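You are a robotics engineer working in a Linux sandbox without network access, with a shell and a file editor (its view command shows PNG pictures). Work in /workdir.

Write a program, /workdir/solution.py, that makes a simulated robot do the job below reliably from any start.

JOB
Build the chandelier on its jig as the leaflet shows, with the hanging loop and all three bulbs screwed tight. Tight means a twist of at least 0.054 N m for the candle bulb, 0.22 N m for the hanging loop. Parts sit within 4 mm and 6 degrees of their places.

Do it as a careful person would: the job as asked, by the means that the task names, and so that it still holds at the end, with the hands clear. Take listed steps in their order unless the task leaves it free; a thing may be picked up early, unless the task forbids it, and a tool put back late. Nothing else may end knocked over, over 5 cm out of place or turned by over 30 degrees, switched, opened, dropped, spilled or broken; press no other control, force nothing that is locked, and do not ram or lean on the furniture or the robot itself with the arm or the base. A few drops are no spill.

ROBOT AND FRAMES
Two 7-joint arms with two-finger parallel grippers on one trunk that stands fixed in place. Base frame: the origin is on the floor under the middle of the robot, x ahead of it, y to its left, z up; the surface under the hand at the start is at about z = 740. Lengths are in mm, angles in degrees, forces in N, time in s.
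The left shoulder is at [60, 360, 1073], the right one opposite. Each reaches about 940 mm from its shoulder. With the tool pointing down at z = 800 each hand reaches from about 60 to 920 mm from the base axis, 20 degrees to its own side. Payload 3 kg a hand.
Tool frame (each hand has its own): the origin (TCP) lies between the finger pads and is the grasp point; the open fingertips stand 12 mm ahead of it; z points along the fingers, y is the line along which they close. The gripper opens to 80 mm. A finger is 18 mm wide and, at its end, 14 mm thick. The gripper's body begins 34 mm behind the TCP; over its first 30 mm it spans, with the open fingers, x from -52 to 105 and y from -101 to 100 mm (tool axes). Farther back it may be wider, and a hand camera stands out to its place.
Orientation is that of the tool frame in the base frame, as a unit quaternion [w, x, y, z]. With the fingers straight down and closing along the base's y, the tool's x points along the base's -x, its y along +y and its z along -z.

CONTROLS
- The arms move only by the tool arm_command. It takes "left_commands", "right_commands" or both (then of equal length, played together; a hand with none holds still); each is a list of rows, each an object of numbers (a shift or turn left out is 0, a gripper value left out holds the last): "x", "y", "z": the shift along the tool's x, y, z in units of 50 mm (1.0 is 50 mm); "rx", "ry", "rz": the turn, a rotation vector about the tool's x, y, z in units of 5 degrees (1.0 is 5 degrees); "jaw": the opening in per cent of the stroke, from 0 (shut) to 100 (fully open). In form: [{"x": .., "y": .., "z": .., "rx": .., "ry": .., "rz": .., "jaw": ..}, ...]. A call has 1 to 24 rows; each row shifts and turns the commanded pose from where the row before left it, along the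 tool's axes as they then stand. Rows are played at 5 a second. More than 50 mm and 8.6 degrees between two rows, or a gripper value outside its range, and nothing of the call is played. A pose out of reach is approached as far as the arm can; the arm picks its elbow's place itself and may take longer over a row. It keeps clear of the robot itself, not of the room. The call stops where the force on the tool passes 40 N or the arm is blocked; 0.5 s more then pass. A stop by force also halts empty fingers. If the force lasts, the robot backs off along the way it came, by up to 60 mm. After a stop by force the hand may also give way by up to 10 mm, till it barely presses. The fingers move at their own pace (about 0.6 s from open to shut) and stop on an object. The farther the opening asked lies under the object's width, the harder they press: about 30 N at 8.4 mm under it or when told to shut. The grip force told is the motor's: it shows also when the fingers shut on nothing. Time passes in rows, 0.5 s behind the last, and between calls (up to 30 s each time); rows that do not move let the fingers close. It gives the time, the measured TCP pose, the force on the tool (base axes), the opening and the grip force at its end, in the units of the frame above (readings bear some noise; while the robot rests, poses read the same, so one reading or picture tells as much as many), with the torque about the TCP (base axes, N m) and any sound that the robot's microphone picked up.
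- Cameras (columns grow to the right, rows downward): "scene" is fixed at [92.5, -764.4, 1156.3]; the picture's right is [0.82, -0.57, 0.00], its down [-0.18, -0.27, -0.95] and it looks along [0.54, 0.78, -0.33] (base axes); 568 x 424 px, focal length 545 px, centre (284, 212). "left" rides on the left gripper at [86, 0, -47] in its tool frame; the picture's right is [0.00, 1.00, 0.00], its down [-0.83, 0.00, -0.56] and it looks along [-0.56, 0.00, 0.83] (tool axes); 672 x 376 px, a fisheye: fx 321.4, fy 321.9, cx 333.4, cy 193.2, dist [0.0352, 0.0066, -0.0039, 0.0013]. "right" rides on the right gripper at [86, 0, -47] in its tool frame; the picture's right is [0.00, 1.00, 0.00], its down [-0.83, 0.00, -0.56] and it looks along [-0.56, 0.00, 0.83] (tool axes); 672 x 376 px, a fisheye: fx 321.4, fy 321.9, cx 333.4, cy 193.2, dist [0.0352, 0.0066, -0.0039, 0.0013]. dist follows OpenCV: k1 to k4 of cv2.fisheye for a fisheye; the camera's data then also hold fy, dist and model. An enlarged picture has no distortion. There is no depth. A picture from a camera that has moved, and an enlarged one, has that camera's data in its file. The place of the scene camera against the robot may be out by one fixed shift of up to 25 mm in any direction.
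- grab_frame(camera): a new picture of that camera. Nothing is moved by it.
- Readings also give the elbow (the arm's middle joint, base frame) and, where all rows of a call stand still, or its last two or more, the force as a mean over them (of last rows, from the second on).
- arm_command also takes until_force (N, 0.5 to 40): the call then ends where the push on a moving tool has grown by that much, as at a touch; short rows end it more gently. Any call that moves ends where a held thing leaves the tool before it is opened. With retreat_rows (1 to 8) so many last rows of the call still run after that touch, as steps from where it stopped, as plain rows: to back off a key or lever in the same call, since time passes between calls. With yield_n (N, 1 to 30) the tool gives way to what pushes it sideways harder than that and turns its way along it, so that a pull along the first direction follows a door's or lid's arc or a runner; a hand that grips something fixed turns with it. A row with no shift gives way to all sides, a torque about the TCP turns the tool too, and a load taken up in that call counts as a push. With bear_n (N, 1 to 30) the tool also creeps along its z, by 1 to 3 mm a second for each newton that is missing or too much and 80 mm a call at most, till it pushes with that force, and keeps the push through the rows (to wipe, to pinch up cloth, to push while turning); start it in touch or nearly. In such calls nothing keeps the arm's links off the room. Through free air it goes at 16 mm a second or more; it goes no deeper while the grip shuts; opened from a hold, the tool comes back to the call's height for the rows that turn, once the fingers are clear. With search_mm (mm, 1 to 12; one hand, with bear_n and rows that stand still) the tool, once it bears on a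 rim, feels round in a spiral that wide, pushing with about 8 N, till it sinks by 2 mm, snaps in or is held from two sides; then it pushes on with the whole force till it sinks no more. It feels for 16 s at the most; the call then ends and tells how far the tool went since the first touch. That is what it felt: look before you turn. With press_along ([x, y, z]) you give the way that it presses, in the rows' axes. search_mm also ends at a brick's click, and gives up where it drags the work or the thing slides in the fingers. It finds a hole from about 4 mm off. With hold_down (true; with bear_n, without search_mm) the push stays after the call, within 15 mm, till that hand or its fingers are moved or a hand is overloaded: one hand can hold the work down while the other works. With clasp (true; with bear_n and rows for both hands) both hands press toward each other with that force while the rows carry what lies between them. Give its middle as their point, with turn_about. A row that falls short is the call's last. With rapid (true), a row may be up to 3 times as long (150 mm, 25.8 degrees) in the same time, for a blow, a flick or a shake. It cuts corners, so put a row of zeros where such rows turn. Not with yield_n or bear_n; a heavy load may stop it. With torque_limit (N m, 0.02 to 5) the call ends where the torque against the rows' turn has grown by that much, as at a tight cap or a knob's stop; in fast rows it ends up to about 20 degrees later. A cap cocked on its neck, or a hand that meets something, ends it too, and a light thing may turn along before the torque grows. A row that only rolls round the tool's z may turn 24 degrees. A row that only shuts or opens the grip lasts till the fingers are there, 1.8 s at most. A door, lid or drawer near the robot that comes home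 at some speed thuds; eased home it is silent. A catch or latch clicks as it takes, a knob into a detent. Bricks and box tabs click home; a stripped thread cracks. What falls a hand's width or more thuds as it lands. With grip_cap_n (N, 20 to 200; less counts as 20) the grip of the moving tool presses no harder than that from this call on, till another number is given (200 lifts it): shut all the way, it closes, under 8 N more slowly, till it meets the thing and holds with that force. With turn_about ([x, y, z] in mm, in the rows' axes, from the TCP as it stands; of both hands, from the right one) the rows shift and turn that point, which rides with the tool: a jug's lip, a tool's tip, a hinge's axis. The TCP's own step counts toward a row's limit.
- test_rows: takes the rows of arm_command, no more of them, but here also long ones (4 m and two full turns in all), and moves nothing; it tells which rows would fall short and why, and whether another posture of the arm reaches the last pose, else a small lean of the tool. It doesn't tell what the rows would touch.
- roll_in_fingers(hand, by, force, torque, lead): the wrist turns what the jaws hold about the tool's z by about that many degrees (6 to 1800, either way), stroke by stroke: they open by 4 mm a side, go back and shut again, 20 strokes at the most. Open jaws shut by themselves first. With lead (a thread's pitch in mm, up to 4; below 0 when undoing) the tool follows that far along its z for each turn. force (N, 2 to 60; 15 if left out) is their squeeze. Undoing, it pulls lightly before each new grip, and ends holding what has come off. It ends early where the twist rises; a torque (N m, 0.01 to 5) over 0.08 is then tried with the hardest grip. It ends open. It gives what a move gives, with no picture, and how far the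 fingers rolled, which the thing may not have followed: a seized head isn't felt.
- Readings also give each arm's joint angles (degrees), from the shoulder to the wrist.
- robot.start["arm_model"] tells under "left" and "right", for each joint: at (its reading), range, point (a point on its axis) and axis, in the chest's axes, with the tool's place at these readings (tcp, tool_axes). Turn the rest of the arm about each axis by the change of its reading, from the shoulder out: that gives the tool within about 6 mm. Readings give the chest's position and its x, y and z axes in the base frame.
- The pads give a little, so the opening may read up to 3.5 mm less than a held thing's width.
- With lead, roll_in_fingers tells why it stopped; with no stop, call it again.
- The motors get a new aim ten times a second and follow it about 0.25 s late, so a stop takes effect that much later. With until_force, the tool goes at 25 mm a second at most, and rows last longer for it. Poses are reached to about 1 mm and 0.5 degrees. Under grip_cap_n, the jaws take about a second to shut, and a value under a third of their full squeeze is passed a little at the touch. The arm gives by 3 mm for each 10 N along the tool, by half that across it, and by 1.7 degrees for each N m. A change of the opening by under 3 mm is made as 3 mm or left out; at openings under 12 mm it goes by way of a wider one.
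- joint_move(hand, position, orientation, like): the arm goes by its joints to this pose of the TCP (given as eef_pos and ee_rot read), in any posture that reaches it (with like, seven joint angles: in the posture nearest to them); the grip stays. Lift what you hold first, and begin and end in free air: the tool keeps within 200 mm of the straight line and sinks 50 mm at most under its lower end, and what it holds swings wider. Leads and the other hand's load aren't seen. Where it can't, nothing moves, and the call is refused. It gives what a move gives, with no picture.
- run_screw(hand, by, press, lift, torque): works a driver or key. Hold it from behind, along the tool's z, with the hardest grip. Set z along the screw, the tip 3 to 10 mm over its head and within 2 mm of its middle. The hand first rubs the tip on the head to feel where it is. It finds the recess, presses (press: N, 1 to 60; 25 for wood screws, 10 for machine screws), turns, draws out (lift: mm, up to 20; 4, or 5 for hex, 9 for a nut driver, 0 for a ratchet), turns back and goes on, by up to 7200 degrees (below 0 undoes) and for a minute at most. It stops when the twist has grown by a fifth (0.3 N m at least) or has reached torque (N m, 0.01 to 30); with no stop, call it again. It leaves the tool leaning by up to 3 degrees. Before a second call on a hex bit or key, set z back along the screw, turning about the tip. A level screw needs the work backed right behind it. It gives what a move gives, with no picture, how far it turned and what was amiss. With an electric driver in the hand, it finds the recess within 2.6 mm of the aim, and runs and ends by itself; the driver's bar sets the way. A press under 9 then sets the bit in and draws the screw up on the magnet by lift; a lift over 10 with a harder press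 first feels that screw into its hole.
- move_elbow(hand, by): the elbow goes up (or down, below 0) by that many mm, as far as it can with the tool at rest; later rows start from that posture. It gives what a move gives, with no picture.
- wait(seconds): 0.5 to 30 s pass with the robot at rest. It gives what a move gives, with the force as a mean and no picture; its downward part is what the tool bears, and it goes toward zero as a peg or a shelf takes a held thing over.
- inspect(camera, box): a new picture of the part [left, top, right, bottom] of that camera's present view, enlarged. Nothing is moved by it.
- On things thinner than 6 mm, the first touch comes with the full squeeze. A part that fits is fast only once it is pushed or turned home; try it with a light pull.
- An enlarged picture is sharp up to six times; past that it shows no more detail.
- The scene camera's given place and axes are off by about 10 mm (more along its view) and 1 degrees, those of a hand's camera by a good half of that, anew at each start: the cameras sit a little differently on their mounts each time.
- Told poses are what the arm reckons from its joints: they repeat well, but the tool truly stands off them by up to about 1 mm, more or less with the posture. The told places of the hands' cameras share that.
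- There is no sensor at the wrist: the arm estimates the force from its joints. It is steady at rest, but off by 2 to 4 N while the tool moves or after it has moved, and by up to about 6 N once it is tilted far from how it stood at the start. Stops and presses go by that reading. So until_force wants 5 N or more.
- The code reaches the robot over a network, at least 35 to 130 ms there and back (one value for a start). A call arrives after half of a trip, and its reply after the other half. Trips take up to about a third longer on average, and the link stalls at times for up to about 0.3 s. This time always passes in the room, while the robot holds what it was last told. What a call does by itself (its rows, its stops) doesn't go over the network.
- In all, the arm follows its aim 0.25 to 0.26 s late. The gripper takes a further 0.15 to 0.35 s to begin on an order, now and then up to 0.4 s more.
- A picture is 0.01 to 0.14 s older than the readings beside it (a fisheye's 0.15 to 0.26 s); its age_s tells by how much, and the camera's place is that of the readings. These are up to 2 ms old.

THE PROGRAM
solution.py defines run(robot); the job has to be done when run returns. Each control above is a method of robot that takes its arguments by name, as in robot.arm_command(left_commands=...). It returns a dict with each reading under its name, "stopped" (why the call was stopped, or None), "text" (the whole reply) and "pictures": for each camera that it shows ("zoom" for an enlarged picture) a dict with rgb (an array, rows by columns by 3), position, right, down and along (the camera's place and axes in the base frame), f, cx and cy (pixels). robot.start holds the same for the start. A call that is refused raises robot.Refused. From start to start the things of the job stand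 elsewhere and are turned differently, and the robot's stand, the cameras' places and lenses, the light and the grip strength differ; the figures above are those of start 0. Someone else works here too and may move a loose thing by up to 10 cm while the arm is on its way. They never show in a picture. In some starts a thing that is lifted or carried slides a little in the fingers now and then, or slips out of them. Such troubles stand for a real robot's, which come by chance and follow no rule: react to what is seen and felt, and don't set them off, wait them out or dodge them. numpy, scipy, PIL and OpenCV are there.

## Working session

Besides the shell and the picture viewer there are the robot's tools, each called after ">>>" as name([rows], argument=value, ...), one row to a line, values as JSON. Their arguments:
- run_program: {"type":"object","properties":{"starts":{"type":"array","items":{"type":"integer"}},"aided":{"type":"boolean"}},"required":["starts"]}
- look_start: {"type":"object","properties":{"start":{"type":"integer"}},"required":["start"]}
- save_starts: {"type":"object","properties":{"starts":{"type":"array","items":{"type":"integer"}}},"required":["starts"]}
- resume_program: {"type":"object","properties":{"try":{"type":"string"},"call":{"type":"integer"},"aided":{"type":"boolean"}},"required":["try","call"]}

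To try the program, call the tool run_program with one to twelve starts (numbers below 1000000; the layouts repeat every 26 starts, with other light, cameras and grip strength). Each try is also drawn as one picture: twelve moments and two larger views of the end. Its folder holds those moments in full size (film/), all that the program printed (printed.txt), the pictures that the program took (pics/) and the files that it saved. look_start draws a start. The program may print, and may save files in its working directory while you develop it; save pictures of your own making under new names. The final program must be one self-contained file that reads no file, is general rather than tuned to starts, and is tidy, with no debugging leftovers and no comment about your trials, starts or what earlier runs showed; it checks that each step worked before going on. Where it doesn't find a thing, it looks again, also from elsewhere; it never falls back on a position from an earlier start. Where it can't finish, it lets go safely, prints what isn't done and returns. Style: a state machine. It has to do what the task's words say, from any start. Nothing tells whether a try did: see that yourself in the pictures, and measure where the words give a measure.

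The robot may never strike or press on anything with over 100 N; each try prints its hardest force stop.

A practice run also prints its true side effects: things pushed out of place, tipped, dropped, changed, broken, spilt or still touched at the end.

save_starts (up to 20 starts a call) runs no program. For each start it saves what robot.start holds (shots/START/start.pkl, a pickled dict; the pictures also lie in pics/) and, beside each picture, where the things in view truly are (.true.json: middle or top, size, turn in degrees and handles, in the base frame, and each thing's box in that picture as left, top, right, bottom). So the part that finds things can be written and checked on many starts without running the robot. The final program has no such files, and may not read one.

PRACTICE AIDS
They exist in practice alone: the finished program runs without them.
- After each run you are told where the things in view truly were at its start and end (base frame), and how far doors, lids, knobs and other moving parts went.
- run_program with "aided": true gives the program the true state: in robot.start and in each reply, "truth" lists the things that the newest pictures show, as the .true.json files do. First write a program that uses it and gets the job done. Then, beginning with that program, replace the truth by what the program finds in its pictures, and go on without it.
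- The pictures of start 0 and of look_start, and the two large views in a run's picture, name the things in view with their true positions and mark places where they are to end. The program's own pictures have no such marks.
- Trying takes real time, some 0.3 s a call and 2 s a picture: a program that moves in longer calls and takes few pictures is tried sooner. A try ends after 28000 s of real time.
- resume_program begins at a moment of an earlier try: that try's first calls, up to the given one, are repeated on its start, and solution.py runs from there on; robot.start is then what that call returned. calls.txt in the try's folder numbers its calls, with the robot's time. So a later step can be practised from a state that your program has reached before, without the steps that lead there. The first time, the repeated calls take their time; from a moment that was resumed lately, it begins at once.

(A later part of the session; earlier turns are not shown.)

```bash
cd /workdir; cat src/a_geometry.py src/b_shapes.py
```

```text
"""Builds the three-light chandelier on its jig, in the order of the leaflet.

Lengths are in mm, angles in degrees, forces in N. Parts are found and measured with the hand
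cameras, by fitting the outlines of their known shapes to the pictures.
"""
import math
from collections import Counter, namedtuple
from contextlib import suppress
from enum import Enum, auto
from functools import lru_cache
from itertools import islice, product

import cv2
import numpy as np
from scipy import ndimage
from scipy.optimize import least_squares
from scipy.spatial import cKDTree
from scipy.spatial.transform import Rotation

UP = np.array([0.0, 0.0, 1.0])
HANDS = ("left", "right")


class StepFailed(Exception):
    """A step did not work; it may be tried again."""


class CannotFinish(Exception):
    """The job cannot go on."""


# ---------------------------------------------------------------------------------------------
# Geometry
# ---------------------------------------------------------------------------------------------

def vec(*values):
    return np.array(values, float)


def unit(v):
    v = np.asarray(v, float)
    return v / np.maximum(np.linalg.norm(v, axis=-1, keepdims=True), 1e-9)


def across(v, axis):
    """The direction of what is left of v at right angles to the unit vector `axis`."""
    return unit(v - (v * axis).sum(-1, keepdims=True) * axis)


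def turn(rotvec):
    return Rotation.from_rotvec(rotvec, degrees=True).as_matrix()


def turn_of(matrix):
    return Rotation.from_matrix(matrix).as_rotvec(degrees=True)


def rot_x(angle):
    return turn([angle, 0, 0])


def rot_y(angle):
    return turn([0, angle, 0])


def rot_z(angle):
    return turn([0, 0, angle])


def heading(angle):
    return vec(math.cos(math.radians(angle)), math.sin(math.radians(angle)), 0)


def bearing(v):
    return math.degrees(math.atan2(v[1], v[0]))


def wrap(angle, period=360.0):
    return (angle + period / 2) % period - period / 2


def angle_between(a, b):
    return math.degrees(math.acos(np.clip(unit(a) @ unit(b), -1, 1)))


def aligning(a, b):
    """The least turn that takes direction a to direction b."""
    return turn(unit(np.cross(a, b)) * angle_between(a, b))


def flat_distance(a, b):
    return math.hypot(a[0] - b[0], a[1] - b[1])


class Pose:
    """A place and an orientation; `a * b` chains two poses, `a(points)` maps points."""

    def __init__(self, p=(0, 0, 0), R=None):
        self.p = np.array(p, float)
        self.R = np.eye(3) if R is None else np.array(R, float)

    def __mul__(self, other):
        return Pose(self(other.p), self.R @ other.R)

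    def __call__(self, points):
        return np.asarray(points, float) @ self.R.T + self.p

    def inverse(self):
        return Pose(-self.R.T @ self.p, self.R.T)

    def shifted(self, by):
        return Pose(self.p + by, self.R)

    def turned(self, R, about):
        return Pose(about + R @ (self.p - about), R @ self.R)

    def toward(self, other, share):
        return Pose(self.p + share * (other.p - self.p),
                    turn(share * turn_of(other.R @ self.R.T)) @ self.R)

    @property
    def axis(self):
        return self.R[:, 2]


def small_pose(six):
    return Pose(six[:3], turn(six[3:]))


def tool_rotation(azimuth, tilt=0.0):
    """Fingers down, the camera's side toward `azimuth` and raised by `tilt`."""
    return rot_z(azimuth) @ np.diag([1.0, -1.0, -1.0]) @ rot_y(tilt)


# ---------------------------------------------------------------------------------------------
# Shapes
# ---------------------------------------------------------------------------------------------

def dotted(a, b, spacing):
    count = max(1, round(np.linalg.norm(b - a) / spacing))
    points = a + np.outer((np.arange(count) + 0.5) / count, b - a)
    return points, np.tile(unit(b - a), (count, 1))


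def rim(polygon, spacing):
    """Points all round a polygon, its corners among them."""
    return np.concatenate([np.linspace(a, b, math.ceil(np.linalg.norm(b - a) / spacing), False)
                           for a, b in zip(polygon, np.roll(polygon, -1, 0))])


def circle(count):
    around = np.linspace(0, 2 * np.pi, count, False)
    return np.c_[np.cos(around), np.sin(around), 0 * around]


class Lathe:
    """A solid of revolution about z; its (radius, z) profile runs counter-clockwise."""
    CELL = 0.2

    def __init__(self, profile, creases=(), pose=None):
        self.profile = np.array(profile, float)
        self.creases = creases
        self.pose = pose or Pose()
        self.low = self.profile[:, 1].min() - 1
        cells = (self.profile - [0, self.low]) / self.CELL
        mask = np.zeros(cells.max(0).astype(int)[::-1] + 8, np.uint8)
        cv2.fillPoly(mask, [np.round(cells).astype(np.int32)], 1)
        self.mask = cv2.erode(mask, np.ones((5, 5), np.uint8)) > 0
        step = np.roll(self.profile, -1, 0) - self.profile
        self.normals = unit(np.c_[step[:, 1], -step[:, 0]])

    def contains(self, points):
        row = ((points[..., 2] - self.low) / self.CELL + 0.5).astype(int)
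        col = (np.hypot(points[..., 0], points[..., 1]) / self.CELL + 0.5).astype(int)
        rows, cols = self.mask.shape
        return self.mask[np.clip(row, 0, rows - 1), np.clip(col, 0, cols - 1)]

    def surface(self, spacing):
        return np.concatenate([r * circle(math.ceil(2 * np.pi * r / spacing) + 1) + UP * z
                               for r, z in rim(self.profile, spacing)])

    def outline(self, eye, spacing):
        """Points and tangents of the limbs and creases that face `eye`."""
        found = []
        reach, toward = math.hypot(eye[0], eye[1]), math.atan2(eye[1], eye[0])
        for i, (r, z) in enumerate(self.profile):
            r_next, z_next = self.profile[(i + 1) % len(self.profile)]
            nr, nz = self.normals[i]
            if abs(nr) * reach > 1e-6 and r + r_next > 0:
                cosine = (nr * r - nz * (eye[2] - z)) / (nr * reach)
                for side in (-1, 1) if abs(cosine) < 1 else ():
                    out = heading(math.degrees(toward + side * math.acos(cosine)))
                    found.append(dotted(out * r + UP * z, out * r_next + UP * z_next, spacing))
            if r > 0:
                out = circle(max(8, int(2 * np.pi * r / spacing)))
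                before, after = (n[0] * (out @ eye - r) + n[1] * (eye[2] - z) > 0
                                 for n in (self.normals[i - 1], self.normals[i]))
                out = out[before | after if i in self.creases else before ^ after]
                found.append((out * r + UP * z, np.cross(UP, out)))
        return found


class Prism:
    """A convex, counter-clockwise polygon drawn out along z."""

    def __init__(self, polygon, low, high, pose=None):
        self.polygon = np.array(polygon, float)
        self.low, self.high = low, high
        self.pose = pose or Pose()
        step = np.roll(self.polygon, -1, 0) - self.polygon
        self.normals = unit(np.c_[step[:, 1], -step[:, 0]])
        self.offsets = (self.normals * self.polygon).sum(1)

    def contains(self, points):
        within = (points[..., :2] @ self.normals.T < self.offsets - 0.4).all(-1)
        return within & (points[..., 2] > self.low + 0.4) & (points[..., 2] < self.high - 0.4)

    def surface(self, spacing):
        edge = rim(self.polygon, spacing)
        lines = [np.arange(low, high, spacing) for low, high in zip(edge.min(0), edge.max(0))]
        face = np.stack(np.meshgrid(*lines), -1).reshape(-1, 2)
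        face = face[(face @ self.normals.T < self.offsets - 1).all(1)]
        levels = np.linspace(self.low, self.high, math.ceil((self.high - self.low) / spacing) + 1)
        layers = [(edge, z) for z in levels] + [(face, self.low), (face, self.high)]
        return np.concatenate([np.c_[flat, np.full(len(flat), z)] for flat, z in layers])

    def outline(self, eye, spacing):
        found = []
        facing = self.normals @ eye[:2] > self.offsets
        for i, a in enumerate(self.polygon):
            b = self.polygon[(i + 1) % len(self.polygon)]
            if facing[i] != facing[i - 1]:
                found.append(dotted(vec(*a, self.low), vec(*a, self.high), spacing))
            for z, seen in ((self.low, eye[2] < self.low), (self.high, eye[2] > self.high)):
                if seen != facing[i]:
                    found.append(dotted(vec(*a, z), vec(*b, z), spacing))
        return found


class Shape:
    """Solids joined into one part. `bare` solids only hide things and give no edges."""

    def __init__(self, *solids, bare=(), clear=False):
        self.solids, self.bare, self.clear = solids, bare, clear
        self.surfaces = {}
        points = self.surface(8)
        self.middle = (points.min(0) + points.max(0)) / 2
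        self.radius = np.linalg.norm(points - self.middle, axis=1).max()

    def surface(self, spacing):
        if spacing not in self.surfaces:
            self.surfaces[spacing] = np.concatenate([solid.pose(solid.surface(spacing))
                                                     for solid in (*self.solids, *self.bare)])
        return self.surfaces[spacing]

    def hides(self, points):
        hidden = np.zeros(points.shape[:-1], bool)
        for solid in (*self.solids, *self.bare):
            hidden |= solid.contains(solid.pose.inverse()(points))
        return hidden

    def outline(self, eye, spacing):
        points, tangents = [], []
        for solid in self.solids:
            for p, t in solid.outline(solid.pose.inverse()(eye), spacing):
                points.append(solid.pose(p))
                tangents.append(t @ solid.pose.R.T)
        return np.concatenate(points), np.concatenate(tangents)


def tube(inner, outer, height, creases=(3,)):
    return Lathe([(inner, 0), (outer, 0), (outer, height), (inner, height)], creases)


def rod(a, b, radius):
    a, b = np.array(a, float), np.array(b, float)
    length = np.linalg.norm(b - a)
    return Lathe([(0, 0), (radius, 0), (radius, length), (0, length)],
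                 pose=Pose(a, aligning(UP, b - a)))


def block(x, y, z, pose=None):
    return Prism([(x[0], y[0]), (x[1], y[0]), (x[1], y[1]), (x[0], y[1])], *z, pose)


def torus(radius, thickness, pose):
    return Lathe(thickness * circle(12)[:, :2] + [radius, 0], pose=pose)


ALONG_X = Pose(R=[[0, 0, 1], [1, 0, 0], [0, 1, 0]])


def fingers(width):
    """The two fingers in the tool's frame."""
    edge = width / 2
    sections = ([(0, -9), (14, -9), (14, 10), (0, 10)],
                [(18, -27), (26, -27), (14, -9), (8, -9)],
                [(12, -45), (26, -45), (26, -27), (12, -27)])
    solids = []
    for section in sections:
        solids.append(Prism([(edge + y, z) for y, z in section], -10.5, 10.5, ALONG_X))
        solids.append(Prism([(-edge - y, z) for y, z in section[::-1]], -10.5, 10.5, ALONG_X))
    return Shape(*solids)


GRIPPER = Shape(
    Prism([(-34, -21), (-34, 21), (-50, 30), (-112, 33), (-112, -33), (-50, -30)], -103, 103,
          Pose(R=[[0, 1, 0], [0, 0, 1], [1, 0, 0]])),
    block((-53, -30), (-19, 19), (-83, -41)),
    block((71, 109), (-15, 15), (-86, -43)),
    block((28, 80), (-13, 13), (-102, -68)),
    rod((0, 0, -250), (0, 0, -110), 47))

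# The forearm's frame lies in the wrist; y points to the robot's middle and z away from the elbow.
FOREARM_LINK = Shape(
    rod((0, -60, 0), (0, 133, 0), 54),
    Prism([(-60, 0), (-60, -280), (70, -280), (120, -160), (133, 0)], -54, 54, ALONG_X))

# The frames of jig and hub lie on the table under the stem; that of any other part in its foot.
HUB_FOOT, NEST_TOP, HUB_TOP, STEM_TOP, POCKET_RADIUS = 30.0, 41.0, 58.0, 213.0, 24.0
ARM_SPAN, POST_TOP, POST_SEAT = 100.0, 110.0, 55.0

PLATE, NEST = block((-65, 65), (-75, 75), (0, 11)), rod((0, 0, 0), (0, 0, NEST_TOP), 50)
NEST_BLOCKS = [block((41.2, 49), (-15.3, 15.3), (HUB_FOOT, NEST_TOP), Pose(R=rot_z(60 * i)))
               for i in range(6)]
HEXAGON = Prism([46.19 * heading(30 + 60 * i)[:2] for i in range(6)], HUB_FOOT, HUB_TOP)
STEM = Lathe([(0, HUB_TOP), (5, HUB_TOP), (5, STEM_TOP - 17), (4.8, STEM_TOP - 16),
              (4.8, STEM_TOP - 0.8), (4, STEM_TOP), (0, STEM_TOP)])
POST = Lathe([(0, 42), (4, 42), (13, 50), (13, POST_SEAT), (8.9, POST_SEAT), (8.9, 95.7),
              (8.9, 108), (7.9, POST_TOP), (6.7, POST_TOP), (6.7, 98), (0, 98)], (5, 8))
PEG = block((-ARM_SPAN - 7, -ARM_SPAN + 7), (-7, 7), (15, 48))
ARM_BENDS = ([(0, 44), (0, 20)], [(-16, 5), (-38, 5)], [(-51, 14), (-65, 34)], [(-76, 41), (-93, 41)])

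SHAPES = {
    "jig": Shape(PLATE, *NEST_BLOCKS, bare=(rod((0, 0, 0), (0, 0, HUB_FOOT + 1), 52),)),
    "jig with hub": Shape(PLATE, HEXAGON, STEM, bare=(NEST,)),
    "hub in jig": Shape(HEXAGON, STEM, bare=(NEST,)),
    "hub": Shape(HEXAGON, STEM),
    "rack": Shape(block((-117, -83), (-97, 97), (0, 38)), block((-38, -18), (-97, 97), (0, 8))),
    "strip": Shape(block((-20, 20), (-95, 95), (0, 15))),
    "leaflet": Shape(Prism([(0, -210), (2, -210), (2, 210), (0, 210)], 4, 305, Pose(R=rot_y(29.5)))),
    "arm": Shape(POST, PEG, *(rod((a[0], 0, a[1]), (b[0], 0, b[1]), 4.2) for a, b in ARM_BENDS)),
    "cover": Shape(Lathe([(5.5, 0), (41, 0), (41, 1.7), (35, 8.4), (24, 13.9), (12, 16.4), (12, 30),
                          (5.5, 30)], (6, 7))),
    "column": Shape(tube(5.5, 11, 75)),
    "collar": Shape(Lathe([(6.5, 0), (10, 0), (15, 3), (18, 8), (18, 16), (15, 21), (10, 24),
                           (6.5, 24)], (7,))),
    "loop": Shape(Lathe([(6.6, 0), (13, 0), (13, 14.2), (11, 18.2), (0, 18.2), (0, 13), (5.3, 13),
                         (5.3, 1.3)], (0, 1, 7)), torus(14, 3, Pose((0, 0, 33.4), rot_y(90)))),
    "cup": Shape(Lathe([(9.4, 0), (29, 0), (30, 1), (30, 13.8), (29.8, 13.8), (27.8, 3.4),
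                        (9.4, 3.4)], (3, 6))),
    "sleeve": Shape(Lathe([(9.3, 0), (12.5, 0), (12.5, 51), (10.3, 51), (9.3, 50)], (2, 4))),
    "bulb": Shape(Lathe([(0, 0), (3, 0), (5.3, 2), (5.3, 14), (6.6, 14), (9.3, 20), (14, 29),
                         (16, 36.5), (16, 47), (13.3, 56), (7.5, 62), (2, 64), (0, 64)], (1,))),
    "shade": Shape(Lathe([(0, 0), (27, 0), (27, 110), (0, 110)]), clear=True),
}
```

```bash
cd /workdir; cat src/c_vision.py src/e_room.py
```

```text
# ---------------------------------------------------------------------------------------------
# Pictures and outline fitting
# ---------------------------------------------------------------------------------------------

def sample(image, uv):
    """The picture's values at any array of (column, row) places."""
    flat = uv.reshape(-1, 2).astype(np.float32)
    padded = np.concatenate([flat, np.zeros((-len(flat) % 1024, 2), np.float32)])
    values = cv2.remap(image, padded.reshape(-1, 1024, 2), None, cv2.INTER_LINEAR,
                       borderMode=cv2.BORDER_REPLICATE)
    return values.reshape(-1, *image.shape[2:])[:len(flat)].reshape(uv.shape[:-1] + image.shape[2:])


# Each material's test on the logarithms of brightness, yellowness and redness.
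MATERIALS = {
    "black": lambda bright, yellow, red: (bright < -0.8) & (yellow < 0.3),
    "brass": lambda bright, yellow, red: yellow > 0.36,
    "wood": lambda bright, yellow, red: (yellow > 0.14) & (red > 0.05),
    "cream": lambda bright, yellow, red: (abs(yellow - 0.13) < 0.095) & (red < 0.1) & (bright > -1),
    "white": lambda bright, yellow, red: bright > 0.05,
}


def shrunk(data, scale):
    """A picture and its camera's data at a smaller scale."""
    rgb = cv2.resize(data["rgb"], None, fx=scale, fy=scale, interpolation=cv2.INTER_AREA)
    cx, cy = ((data[key] + 0.5) * scale - 0.5 for key in ("cx", "cy"))
    return dict(data, rgb=rgb, f=data["f"] * scale, cx=cx, cy=cy)


class Lens:
    """A pinhole or fisheye camera at a pose."""

    def __init__(self, data, pose):
        self.data, self.pose = data, pose
        self.f = data["f"]
        self.size = vec(data["rgb"].shape[1], data["rgb"].shape[0])

    def project(self, points):
        local = self.pose.inverse()(points)
        off = np.maximum(np.hypot(local[..., 0], local[..., 1]), 1e-9)
        if self.data.get("model") == "fisheye":
            angle = np.arctan2(off, local[..., 2])
            scale = angle * np.polyval([*self.data["dist"][::-1], 1], angle ** 2) / off
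        else:
            scale = 1 / np.maximum(local[..., 2], 1e-3)
        focal = vec(self.f, self.data.get("fy", self.f))
        return local[..., :2] * scale[..., None] * focal + vec(self.data["cx"], self.data["cy"])

    def shows(self, uv, margin=3):
        return ((uv > margin) & (uv < self.size - 1 - margin)).all(-1)


class View(Lens):
    """A hand camera's picture, with the camera's corrected pose and the tool's pose."""

    def __init__(self, data, mount, tool, width, bias):
        axes = np.array([data["right"], data["down"], data["along"]]).T
        self.told = Pose(data["position"] - bias, Rotation.from_matrix(axes).as_matrix())
        super().__init__(data, self.told * mount)
        self.rgb, self.tool, self.fingers = data["rgb"], tool, fingers(width)
        self.masks = {}

    @lru_cache(maxsize=16)
    def gradients(self, blur):
        """Slopes of brightness and of two colour differences, in units of a clear edge."""
        red, green, blue = np.sqrt(self.rgb.astype(np.float32) + 6).transpose(2, 0, 1)
        layers = np.dstack([(red + green + blue) / 3, 1.5 * (red + green - 2 * blue),
                            1.5 * (red - green)])
        layers = cv2.GaussianBlur(layers, (0, 0), blur)
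        slopes = np.stack([cv2.Sobel(layers, cv2.CV_32F, *order, scale=1 / 8)
                           for order in ((1, 0), (0, 1))])
        noise = np.median(np.abs(slopes[:, ::4, ::4]), axis=(0, 1, 2))
        slopes /= 6 * noise + 0.03 / blur
        return slopes

    def shows_material(self, material, uv):
        """Whether a material's colour, judged against the table's, is seen near these places."""
        if material not in self.masks:
            small = cv2.resize(self.rgb, None, fx=0.25, fy=0.25, interpolation=cv2.INTER_AREA)
            small = cv2.morphologyEx(cv2.blur(small, (3, 3)), cv2.MORPH_CLOSE, np.ones((15, 15)))
            table = cv2.resize(cv2.medianBlur(small, 25), self.rgb.shape[1::-1])
            ratio = (cv2.GaussianBlur(self.rgb, (0, 0), 1.5) + 6.0) / (table + 6.0)
            red, green, blue = np.log(ratio).transpose(2, 0, 1)
            mask = MATERIALS[material](green, green - blue, red - green).astype(np.uint8)
            self.masks[material] = cv2.dilate(cv2.erode(mask, np.ones((3, 3))), np.ones((13, 13)))
        return sample(self.masks[material], uv) > 0

    def edge_strength(self, uv, normals, blur):
        """How clearly an edge with these normals passes through these places (0 upward)."""
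        across, down = (sample(slope, uv) for slope in self.gradients(blur))
        nx, ny = normals[..., :1], normals[..., 1:]
        over = np.linalg.norm(across * nx + down * ny, axis=-1)
        along = np.linalg.norm(across * ny - down * nx, axis=-1)
        return np.maximum(over - 1.5 * np.maximum(along - 0.4, 0), 0)


SIGHT_STEPS = np.r_[0:12:0.6, 12:60:1.2, 60:250:4.0]
FINGER_STEPS = np.arange(70, 135, 2.0)
Fit = namedtuple("Fit", "pose score")


def score_of(fit):
    return fit.score


def picture_normals(view, pose, points, tangents):
    ends = view.project(pose([points, points + 0.1 * tangents]))
    return unit(ends[1] - ends[0])[:, ::-1] * (1, -1)


def visible_outline(shape, pose, view, others=(), spacing=1.0):
    """Outline points that the view shows, in the shape's frame, and their picture normals."""
    points, tangents = shape.outline(pose.inverse()(view.pose.p), spacing)
    world = pose(points)
    uv = view.project(world)
    keep = view.shows(uv, 6)
    toward = unit(view.pose.p - world)
    sight = world[:, None] + toward[:, None] * SIGHT_STEPS[:, None]
    for other, at in ((shape, pose), *others):
        offset = at(other.middle) - world
        along = np.clip((offset * toward).sum(1, keepdims=True), 0, None)
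        near = keep & (np.linalg.norm(offset - along * toward, axis=1) < other.radius)
        if not other.clear and near.any():
            keep[near] = ~other.hides(at.inverse()(sight[near])).any(1)
    near_hand = view.pose.p - toward[:, None] * FINGER_STEPS[:, None]
    nearer = FINGER_STEPS < np.linalg.norm(world - view.pose.p, axis=1)[:, None] + 2
    keep &= ~(view.fingers.hides(view.tool.inverse()(near_hand)) & nearer).any(1)
    return points[keep], picture_normals(view, pose, points[keep], tangents[keep])


def best_shift(view, uv, normals, reach):
    """The shift in the picture, up to `reach` pixels, that lays the outline on most edges."""
    step = 1.5 if reach < 14 else 3.0 if reach < 60 else 4.5
    line = np.arange(-math.ceil(reach / step), math.ceil(reach / step) + 1) * step
    shifts = np.stack(np.meshgrid(line, line), -1).reshape(-1, 2)
    shifts = shifts[np.hypot(*shifts.T) <= reach + step]
    some = slice(None, None, max(1, len(uv) // 130))
    strength = view.edge_strength(uv[some] + shifts[:, None], normals[some], step * 0.7)
    score = (strength / (strength + 1.5)).mean(1)
    return shifts[np.argmax(score * (1 - 0.15 * (np.hypot(*shifts.T) / reach) ** 2))]


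def nearest_edges(view, uv, normals, reach):
    """For each outline point the distance along its normal to the best edge, and its weight."""
    blur = 1.2 if reach < 6 else 2.1
    offsets = np.arange(-reach, reach + 0.1, 0.5)
    places = uv[:, None] + normals[:, None] * offsets[:, None]
    strength = view.edge_strength(places, normals[:, None], blur)
    peak = (strength[:, 1:-1] >= strength[:, :-2]) & (strength[:, 1:-1] > strength[:, 2:])
    merit = peak * strength[:, 1:-1] / (strength[:, 1:-1] + 1.5)
    best = np.argmax(merit * np.exp(-0.7 * (offsets[1:-1] / reach) ** 2), axis=1)
    rows = np.arange(len(uv))
    left, middle, right = (strength[rows, best + i] for i in range(3))
    between = 0.25 * (left - right) / np.minimum(left - 2 * middle + right, -1e-6)
    weight = peak[rows, best] * middle ** 2 / (middle ** 2 + 1.0)
    return offsets[best + 1] + np.clip(between, -0.5, 0.5), weight


def fit_shape(shape, views, guess, spread, frame=None, others=(), search=0.0):
    """Moves `guess` until the shape's outline lies on the edges in the views.

    `spread` holds the expected errors: shifts along and turns about the axes of `frame`.
    `search` is how far off (mm) the guess may be in the first view. The score is the share of
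    the outline that found an edge.
    """
    frame = frame or Pose(guess.p)
    spread = np.maximum(np.array(spread, float), 1e-3)
    local = frame.inverse() * guess
    change = np.zeros(6)

    def pose_at(six):
        return frame * small_pose(six) * local

    def slopes(view, points):
        uv = view.project(pose_at(change)(points))
        return uv, np.stack([(view.project(pose_at(change + 0.01 * e)(points)) - uv) / 0.01
                             for e in np.eye(6)], -1)

    def solve(rows, targets, weights):
        normal = rows.T @ (rows * weights[:, None]) + np.diag(spread ** -2.0)
        return np.linalg.solve(normal, rows.T @ (targets * weights) - change / spread ** 2)

    def outlines():
        seen = []
        for view in views:
            pixel = np.linalg.norm(view.pose.p - guess.p) / view.f
            points, normals = visible_outline(shape, pose_at(change), view, others,
                                              max(0.7, 2.5 * pixel))
            if len(points) >= 12:
                seen.append((view, points, normals, pixel))
        return seen

    if search:
        for view, points, normals, pixel in outlines()[:1]:
            uv, slope = slopes(view, points)
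            shift = best_shift(view, uv, normals, search / pixel)
            change += solve(slope.mean(0), shift, np.ones(2))
    score = 0.0
    for round_, reach in enumerate((9, 7, 5, 4, 3, 3, 2.5)):
        if round_ in (0, 2, 5):
            seen = outlines()
        if not seen:
            return Fit(guess, 0.0)
        rows, gaps, weights = [], [], []
        for view, points, normals, pixel in seen:
            uv, slope = slopes(view, points)
            gap, weight = nearest_edges(view, uv, normals, reach if pixel < 0.6 else 2 + reach / 5)
            rows.append(np.einsum("nij,ni->nj", slope, normals))
            gaps.append(gap)
            weights.append(weight)
        rows, gaps, weights = (np.concatenate(x) for x in (rows, gaps, weights))
        step = np.zeros(6)
        for _ in range(4):
            agree = 1 / (1 + ((gaps - rows @ step) / (0.35 * reach)) ** 2)
            step = solve(rows, gaps, 0.1 * weights * agree ** 2)
        change += step
        score = float(np.mean(weights * np.exp(-0.5 * ((gaps - rows @ step) / 1.3) ** 2)))
    return Fit(pose_at(change), score)


class Match:
    """The best fit so far of a thing's shape to some views, out of several guesses."""

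    def __init__(self, thing, views, others, frame=None):
        self.shape, self.views, self.others, self.frame = thing.shape, views, others, frame
        self.pose, self.score, self.merit = thing.pose, 0.0, 0.0

    def attempt(self, guesses, spread, search, handicap=0.0, enough=1.0):
        """Tries the guesses until the score is enough; to count they must make up the handicap."""
        for guess in guesses:
            if self.score >= enough:
                break
            frame = self.frame or Pose(guess(self.shape.middle))
            fit = fit_shape(self.shape, self.views, guess, spread, frame, self.others, search)
            if fit.score - handicap > self.merit:
                self.pose, self.score, self.merit = fit.pose, fit.score, fit.score - handicap
        return self


def nearest_views(views, point, count):
    """The views that show the point from nearest by; those with it near their edge come later."""
    def remoteness(view):
        return np.linalg.norm(view.pose.p - point) + 120 * (not view.shows(view.project(point), 25))

    return sorted((view for view in views if view.shows(view.project(point), -25)),
                  key=remoteness)[:count]


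@lru_cache(maxsize=2000)
def rough_outline(shape, direction, spacing):
    """The outline points and tangents that are seen from about this direction."""
    eye = shape.middle + 400 * unit(direction)
    points, tangents = shape.outline(eye, spacing)
    sight = points[:, None] + unit(eye - points)[:, None] * SIGHT_STEPS[:, None]
    keep = ~shape.hides(sight).any(1)
    return points[keep], tangents[keep]


def scan(shape, rests, places, views, step):
    """For each way of resting and each place, the share of the outline that lies on edges."""
    scores = np.zeros((len(rests), len(places)))
    tiles = np.unique(places[:, :2] // 80, axis=0, return_inverse=True)[1].ravel()
    for tile in np.unique(tiles):
        here = places[tiles == tile]
        middle = here.mean(0)
        nearest = nearest_views(views, middle, 6)
        for i, rest in enumerate(rests):
            found, sought, pose = 0.0, 20.0, rest.shifted(middle)
            for view in nearest:
                eye = pose.inverse()(view.pose.p) - shape.middle
                points, tangents = rough_outline(shape, tuple(np.round(8 * unit(eye))), 1.5 * step)
                uv = view.project(rest(points) + here[:, None])
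                blur = 0.6 * max(2, round(step * view.f / np.linalg.norm(view.pose.p - middle)))
                strength = view.edge_strength(uv, picture_normals(view, pose, points, tangents), blur)
                shown = view.shows(uv, 6)
                found += (shown * strength / (strength + 1.5)).sum(1)
                sought += shown.sum(1)
                if view is not nearest[0] and (found + 5 < 0.18 * sought).all():
                    break
            scores[i, tiles == tile] = found / sought
    return scores
# ---------------------------------------------------------------------------------------------
# Keeping clear of things
# ---------------------------------------------------------------------------------------------

TIGHT = 40.0
KEYED_PARTS, TURNED_PARTS = ("hub", "arm"), ("hub", "arm", "loop")


class Thing:
    """Something on the table or in a hand, with its shape and its last known pose."""

    def __init__(self, kind, pose, shape=None):
        self.kind, self.pose = kind, pose
        self.shape = shape or SHAPES[kind]

    def surface(self, spacing):
        return self.pose(self.shape.surface(spacing))

    def seen_at(self, pose):
        """Takes on a measured pose; how a round part is turned about its axis cannot be seen."""
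        unspun = Pose(pose.p, aligning(self.pose.axis, pose.axis) @ self.pose.R)
        self.pose = pose if self.kind in TURNED_PARTS else unspun


class Relief:
    """The height of what stands over each spot of the table, widened by several margins."""
    CELL, CORNER, SIZE = 2.0, vec(0, -1000), (650, 1000)
    MARGINS, COSTS = (2.5, 5, 9, 14, 22), (np.inf, TIGHT, 5, 1.5, 0.5, 0)
    LINK = FOREARM_LINK.surface(14)[~FOREARM_LINK.hides(FOREARM_LINK.surface(14))]

    def __init__(self, table, clouds):
        self.table = table
        self.height = np.zeros(self.SIZE, np.float32)
        for cloud in clouds:
            np.maximum.at(self.height.ravel(), self.cells(cloud), cloud[:, 2])
        self.widened = {}

    def cells(self, points):
        index = [((points[..., i] - self.CORNER[i]) / self.CELL + 0.5).astype(int) for i in (0, 1)]
        return np.ravel_multi_index(index, self.SIZE, mode="clip")

    def widen(self, margin):
        if margin not in self.widened:
            line = np.arange(-int(margin / self.CELL), int(margin / self.CELL) + 1) * self.CELL
            disc = (np.hypot(*np.meshgrid(line, line)) <= margin + 0.5).astype(np.uint8)
            self.widened[margin] = cv2.dilate(self.height, disc).ravel() + 0.6 * margin
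        return self.widened[margin]

    def over(self, points, margin):
        return self.widen(margin)[self.cells(points)]

    def swept(self, arm, poses, surface):
        """The hand's points and those of wrist and forearm, for each of the tool poses."""
        places, rotations = stack(poses)
        posture = arm.posture(places, rotations)
        hand = surface @ rotations.transpose(0, 2, 1) + places[:, None]
        return np.concatenate([hand, self.LINK @ posture.axes + posture.wrist[:, None]], 1)

    def crowding(self, arm, poses, surface):
        """For each tool pose a cost that grows near things. Straight up from it is free, too."""
        costs = arm.strain(poses)
        able = np.flatnonzero(np.isfinite(costs))
        if len(able):
            points = self.swept(arm, [poses[i] for i in able], surface)
            cells, heights = self.cells(points), points[..., 2].astype(np.float32)
            free = sum((self.widen(margin)[cells] < heights).all(1) for margin in self.MARGINS)
            costs[able] += np.array(self.COSTS)[free]
            gap = np.clip(0.15 * (np.linalg.norm(surface, axis=1) - 50), 0.5, None)
            grounded = (heights[:, :len(surface)] < self.table + gap).any(1)
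            astray = ((points[..., 1] < arm.lane[0]) | (points[..., 1] > arm.lane[1])).any(1)
            costs[able[grounded | astray]] = np.inf
        return costs + arm.misgivings(poses)

    def lifts(self, arm, poses, surface, margin):
        """How far each tool pose has to rise to pass over everything."""
        points = self.swept(arm, poses, surface)
        ground = np.maximum(self.over(points, margin), self.table + margin)
        return (ground - points[..., 2]).max(1)


def lean_and_azimuth(arm, pose, roll=None):
    """Splits a tool orientation; the azimuth is the one that the wrist's last joint can take."""
    lean = aligning(-UP, pose.axis)
    azimuth = bearing((lean.T @ pose.R)[:, 0])
    roll = arm.posture(*stack([pose])).roll[0] if roll is None else roll
    near = 180 + wrap(bearing(arm.shoulder - pose.p) - 180) + arm.side * roll
    return vec(*turn_of(lean), near + wrap(azimuth - near))


def upper_hull(values):
    """The lowest line over the values that rises once and then falls."""
    return np.minimum(np.maximum.accumulate(values), np.maximum.accumulate(values[::-1])[::-1])


def detours(arm, first, last):
    """Stations between two states of the hand (place, lean, azimuth); direct ones come first."""
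    def drawn_in(state, by):
        return np.r_[state[:3] + by * heading(bearing(arm.shoulder - state[:3])), state[3:]]

    for pull in (0, 60, 140, -100):
        yield [drawn_in(first, pull), drawn_in(last, pull)]
    middle, sideways = (first + last)[:3] / 2, heading(bearing(last - first) + 90)
    for bow, turned in product((0, 150, -150), (last, first)):
        yield [np.r_[middle + bow * sideways, turned[3:]]]


def routes(arm, goal, relief):
    """Ways that rise, pass over all things and end straight above the goal; best first."""
    start, surface = arm.aim, arm.surface()
    first = np.r_[start.p, lean_and_azimuth(arm, start, arm.angles[6])]
    last = np.r_[goal.p, lean_and_azimuth(arm, goal)]
    for margin, stations in product((22, 14, 9), detours(arm, first, last)):
        states = [first]
        for station in (*stations, last):
            step = station - states[-1]
            count = math.ceil(max(np.linalg.norm(step[:2]) / 14, np.linalg.norm(step[3:]) / 4))
            states += list(np.linspace(states[-1], station, count + 1)[1:])
        poses = [Pose(s[:3], turn(s[3:6]) @ tool_rotation(s[6])) for s in states + [last]]
        lifts = np.maximum(relief.lifts(arm, poses, surface, margin), 0)
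        heights = upper_hull(np.array([pose.p[2] for pose in poses]) + lifts)
        heights = ndimage.maximum_filter1d(heights, 3)
        poses = [Pose((*pose.p[:2], z), pose.R) for pose, z in zip(poses, heights)]
        if np.isfinite(arm.strain(poses[1:])).all():
            yield [poses[0], *poses[:-1:2], poses[-1], poses[-1]]
```

```bash
cd /workdir; cat src/d_arm.py src/f_workshop.py
```

```text
# ---------------------------------------------------------------------------------------------
# Arms
# ---------------------------------------------------------------------------------------------

UPPER_ARM, FOREARM, WRIST_OFFSET, HAND_LENGTH = 326.6, 392.8, 88.0, 207.0
FULL_SPAN, STROKE, ELBOW_ROOM = 712.0, 80.0, 75.0
ROLL_RANGE, MOST_SWIVEL, LONGEST_HOP = (-203.0, 113.0), 22.0, 18.0
CAMERA = Pose((86, 0, -47), rot_y(-34.15) @ rot_z(90))
PIXELS_PER_MM = 5.0
ROW_KEYS = ("x", "y", "z", "rx", "ry", "rz")

Posture = namedtuple("Posture", "elbow wrist axes span bend roll")


def stack(poses):
    return np.array([pose.p for pose in poses]), np.array([pose.R for pose in poses])


@lru_cache(maxsize=None)
def hand_surface(width):
    """Points on the gripper, in the tool's frame."""
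    return np.concatenate([GRIPPER.surface(11), fingers(width).surface(5) + 2 * UP])


def steps_along(start, waypoints, shift=45.0, swing=8.0):
    """The poses that follow `start` on the way through the waypoints, closely enough for rows."""
    steps = []
    for goal in waypoints:
        size = max(np.linalg.norm(goal.p - start.p) / shift,
                   np.linalg.norm(turn_of(goal.R @ start.R.T)) / swing)
        count = max(1, math.ceil(size - 1e-6))
        steps += [start.toward(goal, (i + 1) / count) for i in range(count)]
        start = goal
    return steps


def hops_along(start, postures):
    """The postures, thinned out so that each joint move is short and keeps to its way."""
    hops = [start]
    for before, angles in zip([start, *postures], postures):
        if abs(angles - hops[-1]).max() > LONGEST_HOP and before is not hops[-1]:
            hops.append(before)
    return hops[1:] + postures[-1:]


class Linkage:
    """An arm's joints. Rows move them as little as they can, which lets the elbow drift."""

    def __init__(self, model, chest):
        self.at, (self.low, self.high) = vec(*model["at"]), np.transpose(model["range"]) * 1.0
        self.low[5] = 0.0
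        self.points, self.axes = chest(model["point"]), unit(model["axis"]) @ chest.R.T
        self.tool = chest * Pose(model["tcp"], np.transpose(model["tool_axes"]))
        self.wall = np.inf

    def chain(self, angles):
        """The tool's pose, and a point and the direction of each joint's axis."""
        pose, points, axes = Pose(), [], []
        turns = turn(self.axes * (angles - self.at)[:, None])
        for rotation, point, axis in zip(turns, self.points, self.axes):
            points.append(pose(point))
            axes.append(pose.R @ axis)
            pose = pose * Pose().turned(rotation, point)
        return pose * self.tool, np.array(points), np.array(axes)

    def slack(self, angles):
        """How far the joints are from their ends, and the elbow from the wall."""
        elbow = self.chain(angles)[1][3]
        return min(*(angles - self.low), *(self.high - angles), (self.wall - elbow[1]) / 4)

    def reaching(self, angles, goal, swivel=None):
        """The angles after a short step to the goal; with `swivel`, the third joint ends there."""
        for _ in range(3):
            tool, points, axes = self.chain(angles)
            slopes = np.r_[np.cross(axes, tool.p - points).T / 1000, axes.T]
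            error = np.r_[np.degrees(goal.p - tool.p) / 1000, turn_of(goal.R @ tool.R.T)]
            if swivel is not None:
                slopes, error = np.r_[slopes, np.eye(7)[2:3]], np.r_[error, swivel - angles[2]]
            angles = angles + np.linalg.lstsq(slopes, error, rcond=None)[0]
        return angles

    def leg(self, angles, steps):
        """The angles at as many of the steps as can be taken before the elbow has to be raised."""
        least, widest = min(0, self.slack(angles) - 2), max(MOST_SWIVEL, abs(angles[2]) + 10)
        postures = []
        for pose in steps:
            angles = self.reaching(angles, pose)
            if self.slack(angles) < least or (postures and abs(angles[2]) > widest):
                break
            postures.append(angles)
        return postures

    def raising(self, angles):
        """The angles by which the elbow goes back up, as far as it may, with the tool at rest."""
        tool, least, postures = self.chain(angles)[0], min(8, self.slack(angles)), []
        for swivel in np.linspace(angles[2], 0, int(abs(angles[2]) / 2))[1:]:
            before, angles = angles, self.reaching(angles, tool, swivel)
            if self.slack(angles) < least or abs(angles - before).max() > LONGEST_HOP:
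                break
            postures.append(angles)
        return postures

    def follows(self, angles, steps):
        """The angles at the end of the steps, with the elbow raised after each leg, or None."""
        while steps:
            leg = self.leg(angles, steps)
            if not leg:
                return None
            angles, steps = [*leg, *self.raising(leg[-1])][-1], steps[len(leg):]
        return angles


class Arm:
    """One arm with its gripper and its camera. Both arms share the latest readings."""

    def __init__(self, robot, name, readings):
        self.robot, self.name, self.readings = robot, name, readings
        self.side = 1 if name == "left" else -1
        chest = Pose(readings["chest position"], np.array(readings["chest axes"]).T)
        self.linkage = Linkage(readings["arm_model"][name], chest)
        self.shoulder = self.linkage.points[0]
        self.fisheye = readings["pictures"][name]
        self.mount, self.bias = Pose(), np.zeros(3)
        self.aim = self.pose
        self.load = self.grip = self.held_width = None
        self.parked = self.calibrated = False
        self.lane = (-np.inf, np.inf)
        self.trying, self.failures = None, []

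    def read(self, what):
        return np.array(self.readings[f"{self.name}_{what}"], float)

    @property
    def pose(self):
        w, x, y, z = self.read("ee_rot")
        return Pose(self.read("eef_pos") - self.bias, Rotation.from_quat([x, y, z, w]).as_matrix())

    @property
    def angles(self):
        return self.read("joint angles")

    @property
    def width(self):
        return float(self.read("grip_width"))

    def take(self, part):
        self.load, self.grip, self.held_width = part, self.pose.inverse() * part.pose, self.width

    def squeezes(self):
        return self.read("finger_force") > 5

    def holds(self):
        return self.squeezes() and self.width > max(self.held_width - 8, 0.5 * self.held_width)

    def surface(self):
        """Points on the gripper and on what it holds, in the tool's frame."""
        held = [self.grip(self.load.shape.surface(6))] if self.load else []
        return np.concatenate([hand_surface(round(self.width)), *held])

    def posture(self, places, rotations):
        """How the arm stands, elbow up, for arrays of tool places and orientations."""
        along = rotations[:, :, 2]
        flange = places - HAND_LENGTH * along
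        back = across(self.shoulder - flange, along)
        for _ in range(5):
            wrist = flange + WRIST_OFFSET * back
            span = np.linalg.norm(wrist - self.shoulder, axis=1, keepdims=True)
            out = (wrist - self.shoulder) / span
            upward = across(UP, out)
            foot = (UPPER_ARM ** 2 - FOREARM ** 2 + span ** 2) / (2 * span)
            rise = np.sqrt(np.maximum(UPPER_ARM ** 2 - foot ** 2, 0))
            elbow = self.shoulder + foot * out + rise * upward
            line = unit(wrist - elbow)
            forearm = 0.978 * line - 0.21 * across(upward, line)
            back = across(0.25 * back - forearm, along)
        bend = np.degrees(np.arctan2(-(forearm * back).sum(1), (forearm * along).sum(1)))
        x, y = ((back * rotations[:, :, i]).sum(1) for i in (0, 1))
        roll = wrap(self.side * np.degrees(np.arctan2(y, x)) + 45) - 45
        hinge = self.side * np.cross(back, along)
        axes = np.stack([np.cross(hinge, forearm), hinge, forearm], 1)
        return Posture(elbow, wrist, axes, span[:, 0], bend, roll)

    def strain(self, poses):
        """For each tool pose a cost that grows toward the joints' limits.

        At their very edge it is too high to plan with, yet finite; past them it is infinite.
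        """
        elbow, _, _, span, bend, roll = self.posture(*stack(poses))
        slack = np.min([(FULL_SPAN - span) / 25, (span - 230) / 60,
                        (self.linkage.wall - elbow[:, 1]) / 20,
                        (bend - 5) / 15, (165 - bend) / 20,
                        (roll - ROLL_RANGE[0]) / 15, (ROLL_RANGE[1] - roll) / 15], 0)
        return np.select([slack < -0.12, slack < 0], [np.inf, 1000.0],
                         3 * np.exp(-np.abs(slack)) + span / 1000)

    def misgivings(self, poses):
        """For each tool pose a cost for being like those at which a step has failed."""
        places, rotations = stack(poses)
        return sum(6.0 * ((np.linalg.norm(places - failed.p, axis=1) < 25)
                          & ((rotations * failed.R).sum((1, 2)) > 2.8)) for failed in self.failures)

    def call(self, control, **arguments):
        reply = getattr(self.robot, control)(**arguments)
        self.readings.update({key: value for key, value in reply.items() if key != "pictures"})
        return reply

    def rows(self, waypoints, shift, swing):
        poses = [self.aim, *steps_along(self.aim, waypoints, shift, swing)]
        steps = [before.inverse() * after for before, after in zip(poses, poses[1:])]
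        return [dict(zip(ROW_KEYS, np.r_[step.p / 50, turn_of(step.R) / 5].tolist()))
                for step in steps]

    def play(self, rows, **options):
        """Plays rows; returns why they were stopped, if they were."""
        for first in range(0, len(rows), 24):
            commands = {f"{self.name}_commands": rows[first:first + 24]}
            stopped = self.call("arm_command", **commands, **options)["stopped"]
            if stopped:
                return stopped
        return None

    def reaches(self, waypoints):
        rows = self.rows(waypoints, 1000.0, 40.0)
        if len(rows) > 24:
            rows = self.rows(waypoints[::-math.ceil(len(rows) / 20)][::-1], 1000.0, 60.0)
        reply = self.robot.test_rows(**{f"{self.name}_commands": rows})
        return "fall short" not in reply["text"]

    def feel(self, *waypoints, shift=45.0, swing=8.0, **options):
        """Moves through the waypoints; returns why the move was stopped, if it was."""
        stopped = self.play(self.rows(waypoints, shift, swing), **options)
        strayed = np.linalg.norm(self.pose.p - waypoints[-1].p) > 3
        twisted = np.linalg.norm(turn_of(self.pose.R @ waypoints[-1].R.T)) > 2
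        self.aim = self.pose if stopped or strayed or twisted else waypoints[-1]
        return stopped

    def move(self, *waypoints, **options):
        """Moves through the waypoints, and makes sure that the last one is reached."""
        for way in (waypoints, waypoints[-1:]):
            stopped = self.feel(*way, **options)
            error = np.linalg.norm(self.pose.p - way[-1].p)
            if stopped or error > 15:
                break
            if error < 6:
                return
        raise StepFailed(f"the {self.name} arm did not get through: {stopped or 'out of reach'}")

    def move_joints(self, postures):
        """Goes through these joint angles, in short hops."""
        error = self.pose * self.linkage.chain(self.angles)[0].inverse()
        for angles in hops_along(self.angles, postures):
            pose = error * self.linkage.chain(angles)[0]
            x, y, z, w = Rotation.from_matrix(pose.R).as_quat().tolist()
            self.call("joint_move", hand=self.name, position=(pose.p + self.bias).tolist(),
                      orientation=[w, x, y, z], like=angles.tolist())
            self.aim = self.pose

    def follow(self, steps):
        """Takes the steps leg by leg, and raises the elbow after each leg where that is allowed."""
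        while steps:
            count = len(self.linkage.leg(self.angles, steps))
            if not count:
                raise StepFailed(f"the {self.name} arm is at the end of its reach")
            self.move(*steps[:count])
            steps = steps[count:]
            with suppress(self.robot.Refused):
                self.move_joints(self.linkage.raising(self.angles))

    def settle(self, seconds=0.5):
        self.call("wait", seconds=seconds)

    def jaw(self, width, **options):
        self.play([{"jaw": float(np.clip(100 * width / STROKE, 0, 100))}], **options)

    def shut_on(self, width):
        """Shuts the fingers; tells whether they have got something of this width."""
        for _ in range(3):
            self.jaw(0)
            if self.squeezes():
                return abs(self.width + 1 - width) < 4.5
        return False

    def view(self, data):
        return View(data, self.mount, self.pose, self.width, self.bias)

    def frame(self):
        return self.view(self.call("grab_frame", camera=self.name)["pictures"][self.name])

    def zoom(self, points, margin):
        """An enlarged picture of these points and of `margin` mm around them."""
        lens = Lens(self.fisheye, self.pose * CAMERA * self.mount)
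        uv = lens.project(points)
        distance = np.linalg.norm(np.mean(points, 0) - lens.pose.p)
        border = margin * lens.f / distance
        middle = (uv.min(0) + uv.max(0)) / 2
        half = np.maximum((uv.max(0) - uv.min(0)) / 2 + border, 30)
        low, high = np.clip(middle - half, 0, lens.size - 40), np.clip(middle + half, 40, lens.size)
        box = [int(value) for value in (*low, *high)]
        data = self.call("inspect", camera=self.name, box=box)["pictures"]["zoom"]
        return self.view(shrunk(data, min(1.0, PIXELS_PER_MM * distance / data["f"])))
# ---------------------------------------------------------------------------------------------
# The workshop: what is known of the table, and safe travel over it
# ---------------------------------------------------------------------------------------------

TABLE = 740.0
UNSEEN_HEIGHT, TALLEST_PART = 275.0, 112.0
PARKING_OFFSET, WALL_OFFSET = 470.0, 635.0
EASY_ANGLES, EASY_HEIGHT = (10, -30, 0, 125, 0, 85, 0), TABLE + 480
FIXTURES = ("jig", "rack", "strip", "leaflet")


class Seat:
    """A part's place in the chandelier.

    `offset` is the part's pose on its host, `depth` how far it slides on to get there, and
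    `thread` how far it is screwed on from there. `home` is the seat's place as long as
    nothing has shifted within its play.
    """

    def __init__(self, kind, host, offset, depth, thread=0.0):
        self.kind, self.host, self.offset = kind, host, offset
        self.depth, self.thread = depth, thread
        self.part, self.done = None, False
        self.home = self.base.pose(offset.p)

    @property
    def base(self):
        return self.host.thing if isinstance(self.host, Seat) else self.host

    @property
    def goal(self):
        goal = self.base.pose * self.offset
        return Pose((*goal.p[:2], self.home[2]), goal.R)

    @property
    def thing(self):
        """The part that sits here, or a likeness of the one to come."""
        return self.part or Thing(self.kind, self.goal)

    def upright(self, pose):
        """The pose, set straight along the seat's axis."""
        return Pose(pose.p, aligning(pose.axis, self.goal.axis) @ pose.R)

    def bears(self, pose):
        """Whether a part in this pose is all the way down."""
        x, y, z = self.goal.inverse()(pose.p)
        return math.hypot(x, y) < 12 and -3.2 < z + self.thread < (2.5 if self.thread else 3.2)


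def leaflet_steps(jig):
    """All seats in the order of the leaflet; of three alike, the farthest comes first."""
    def on_top(kind, host, height, top, thread=0.0):
        return Seat(kind, host, Pose(UP * (height + thread)), top - height - thread, thread)

    hub = Seat("hub", jig, Pose(), NEST_TOP - HUB_FOOT)
    arms = [Seat("arm", hub, Pose((POCKET_RADIUS + ARM_SPAN) * heading(yaw) + 22.5 * UP, rot_z(yaw)), 20)
            for yaw in (0, 120, 240)]
    arms.sort(key=lambda seat: -seat.goal.p[0])
    stem = [on_top(kind, hub, height, STEM_TOP)
            for kind, height in (("cover", 72), ("column", 102), ("collar", 177))]
    loop = on_top("loop", hub, 200, STEM_TOP, 9.3)
    cups = [on_top("cup", arm, POST_SEAT, POST_TOP) for arm in arms]
    sleeves = [on_top("sleeve", arm, POST_SEAT + 4, POST_TOP) for arm in arms]
    bulbs = [on_top("bulb", arm, 99, POST_TOP, 8) for arm in arms]
    shades = [on_top("shade", cup, 3.5, 109) for cup in cups]
    return [hub, *arms, *stem, loop, *cups, *sleeves, *bulbs, *shades]


class Workshop:
    def __init__(self, robot):
        readings = dict(robot.start)
        self.arms = [Arm(robot, name, readings) for name in HANDS]
        self.things, self.seats = [], []
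        self.jig = self.area = None
        self.floor = TABLE + UNSEEN_HEIGHT

    def set_jig(self, pose):
        self.jig = Thing("jig", pose)
        self.things = [self.jig, Thing("hub", pose)]
        left, right = self.arms
        wall = max(left.shoulder[1] + 125, pose.p[1] + WALL_OFFSET)
        left.lane = (self.parking(right).p[1] + 125, wall)
        left.linkage.wall = wall - ELBOW_ROOM
        right.lane = (-np.inf, self.parking(left).p[1] - 125)

    def lay_out(self):
        """Sets what follows from the survey: the seats and the table's extent."""
        self.seats = leaflet_steps(self.jig)
        self.seats[0].part, self.seats[0].done = self.of_kind("hub")[0], True
        self.floor = TABLE + TALLEST_PART
        places = np.array([thing.pose.p[:2] for thing in self.things])
        self.area = np.c_[places.min(0) + 25, places.max(0) - 25]

    def other(self, arm):
        return self.arms[1 - self.arms.index(arm)]

    def holder(self):
        return next((arm for arm in self.arms if arm.load), None)

    def next_seat(self):
        return next((seat for seat in self.seats if not seat.done), None)

    def unseat(self, part):
        for seat in self.seats:
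            if seat.part is part:
                seat.part, seat.done = None, False

    def of_kind(self, kind):
        return [thing for thing in self.things if thing.kind == kind]

    def standing(self, *without):
        held = [arm.load for arm in self.arms]
        return [thing for thing in self.things if thing not in without and thing not in held]

    def loose(self):
        seated = [seat.part for seat in self.seats]
        return [thing for thing in self.standing(*seated) if thing.kind not in FIXTURES]

    def movable(self):
        """The loose parts, and the hub as long as it bears nothing."""
        seated = [seat.part for seat in self.seats if seat.part]
        return self.loose() + (seated if len(seated) == 1 else [])

    def around(self, thing):
        """The shapes and poses of the things that may hide this one."""
        held = [(arm.load.shape, arm.pose * arm.grip) for arm in self.arms
                if arm.load and arm.load is not thing]
        return held + [(other.shape, other.pose) for other in self.standing(thing)]

    def is_bare(self, places):
        """Whether no known thing takes up the table at these places."""
        clouds = [thing.surface(2.5) for thing in self.standing()]
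        low = [cloud if thing.kind == "leaflet" else cloud[cloud[:, 2] < TABLE + 20]
               for thing, cloud in zip(self.standing(), clouds)]
        return Relief(TABLE, low).over(places, 2.5) < TABLE

    def relief(self, *extra):
        return Relief(self.floor, [*(thing.surface(2.5) for thing in self.standing()), *extra])

    def headroom(self, arm, pose):
        """How far the hand has to stay above this pose to be well clear of all things."""
        return max(0.0, self.relief().lifts(arm, [pose], arm.surface(), 22)[0])

    def parking(self, arm):
        aside = self.jig.pose.p[1] + PARKING_OFFSET * arm.side if self.jig else 300 * arm.side
        return Pose((400, aside, TABLE + 340), tool_rotation(180))

    def park(self, arm):
        if not arm.parked:
            self.fly(arm, self.parking(arm))
            arm.parked = True

    def set_opening(self, arm, width):
        """Lifts the empty hand clear of all things, and sets its fingers there."""
        self.park(self.other(arm))
        if headroom := self.headroom(arm, arm.aim):
            arm.move(arm.aim.shifted(UP * headroom))
        arm.jaw(width)

    def travel(self, arm, goal):
        """Takes the hand over all things to the goal, with the other hand out of the way."""
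        self.park(self.other(arm))
        self.fly(arm, goal)

    def way_to(self, arm, goal):
        """The steps of a way that the arm can follow, and that ends straight above the goal."""
        other = self.other(arm)
        for way in islice(routes(arm, goal, self.relief(other.pose(other.surface()))), 10):
            steps, descent = steps_along(arm.aim, way), steps_along(way[-1], [goal])
            angles = arm.linkage.follows(arm.angles, steps)
            if angles is not None and arm.linkage.follows(angles, descent) is not None:
                if arm.reaches([*way, goal]):
                    return steps
        return None

    def unwind(self, arm):
        """Takes an arm that is cramped straight up, and from there to an easy posture."""
        tops = (arm.aim.shifted(UP * rise) for rise in np.arange(EASY_HEIGHT - arm.aim.p[2], 0, -40))
        steps = next((steps for top in tops if arm.reaches(steps := steps_along(arm.aim, [top]))), [])
        arm.follow(steps[:len(arm.linkage.leg(arm.angles, steps))])
        postures = list(np.linspace(arm.angles, EASY_ANGLES, 40))
        poses = [arm.linkage.chain(angles)[0] for angles in postures]
        if self.relief().lifts(arm, poses, arm.surface(), 14).max() < 0:
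            arm.move_joints(postures)

    def fly(self, arm, goal):
        steps = self.way_to(arm, goal)
        if steps is None and not arm.parked and np.isfinite(arm.strain([goal])[0]):
            self.unwind(arm)
            steps = self.way_to(arm, goal)
        if steps is None:
            arm.failures.append(goal)
            raise StepFailed(f"no way for the {arm.name} arm")
        arm.parked = False
        arm.follow(steps)
        near = goal.shifted(UP * min(70, steps[-1].p[2] - goal.p[2]))
        arm.move(near, *(near.toward(goal, share) for share in (0.4, 0.7, 0.9, 1, 1)))
```

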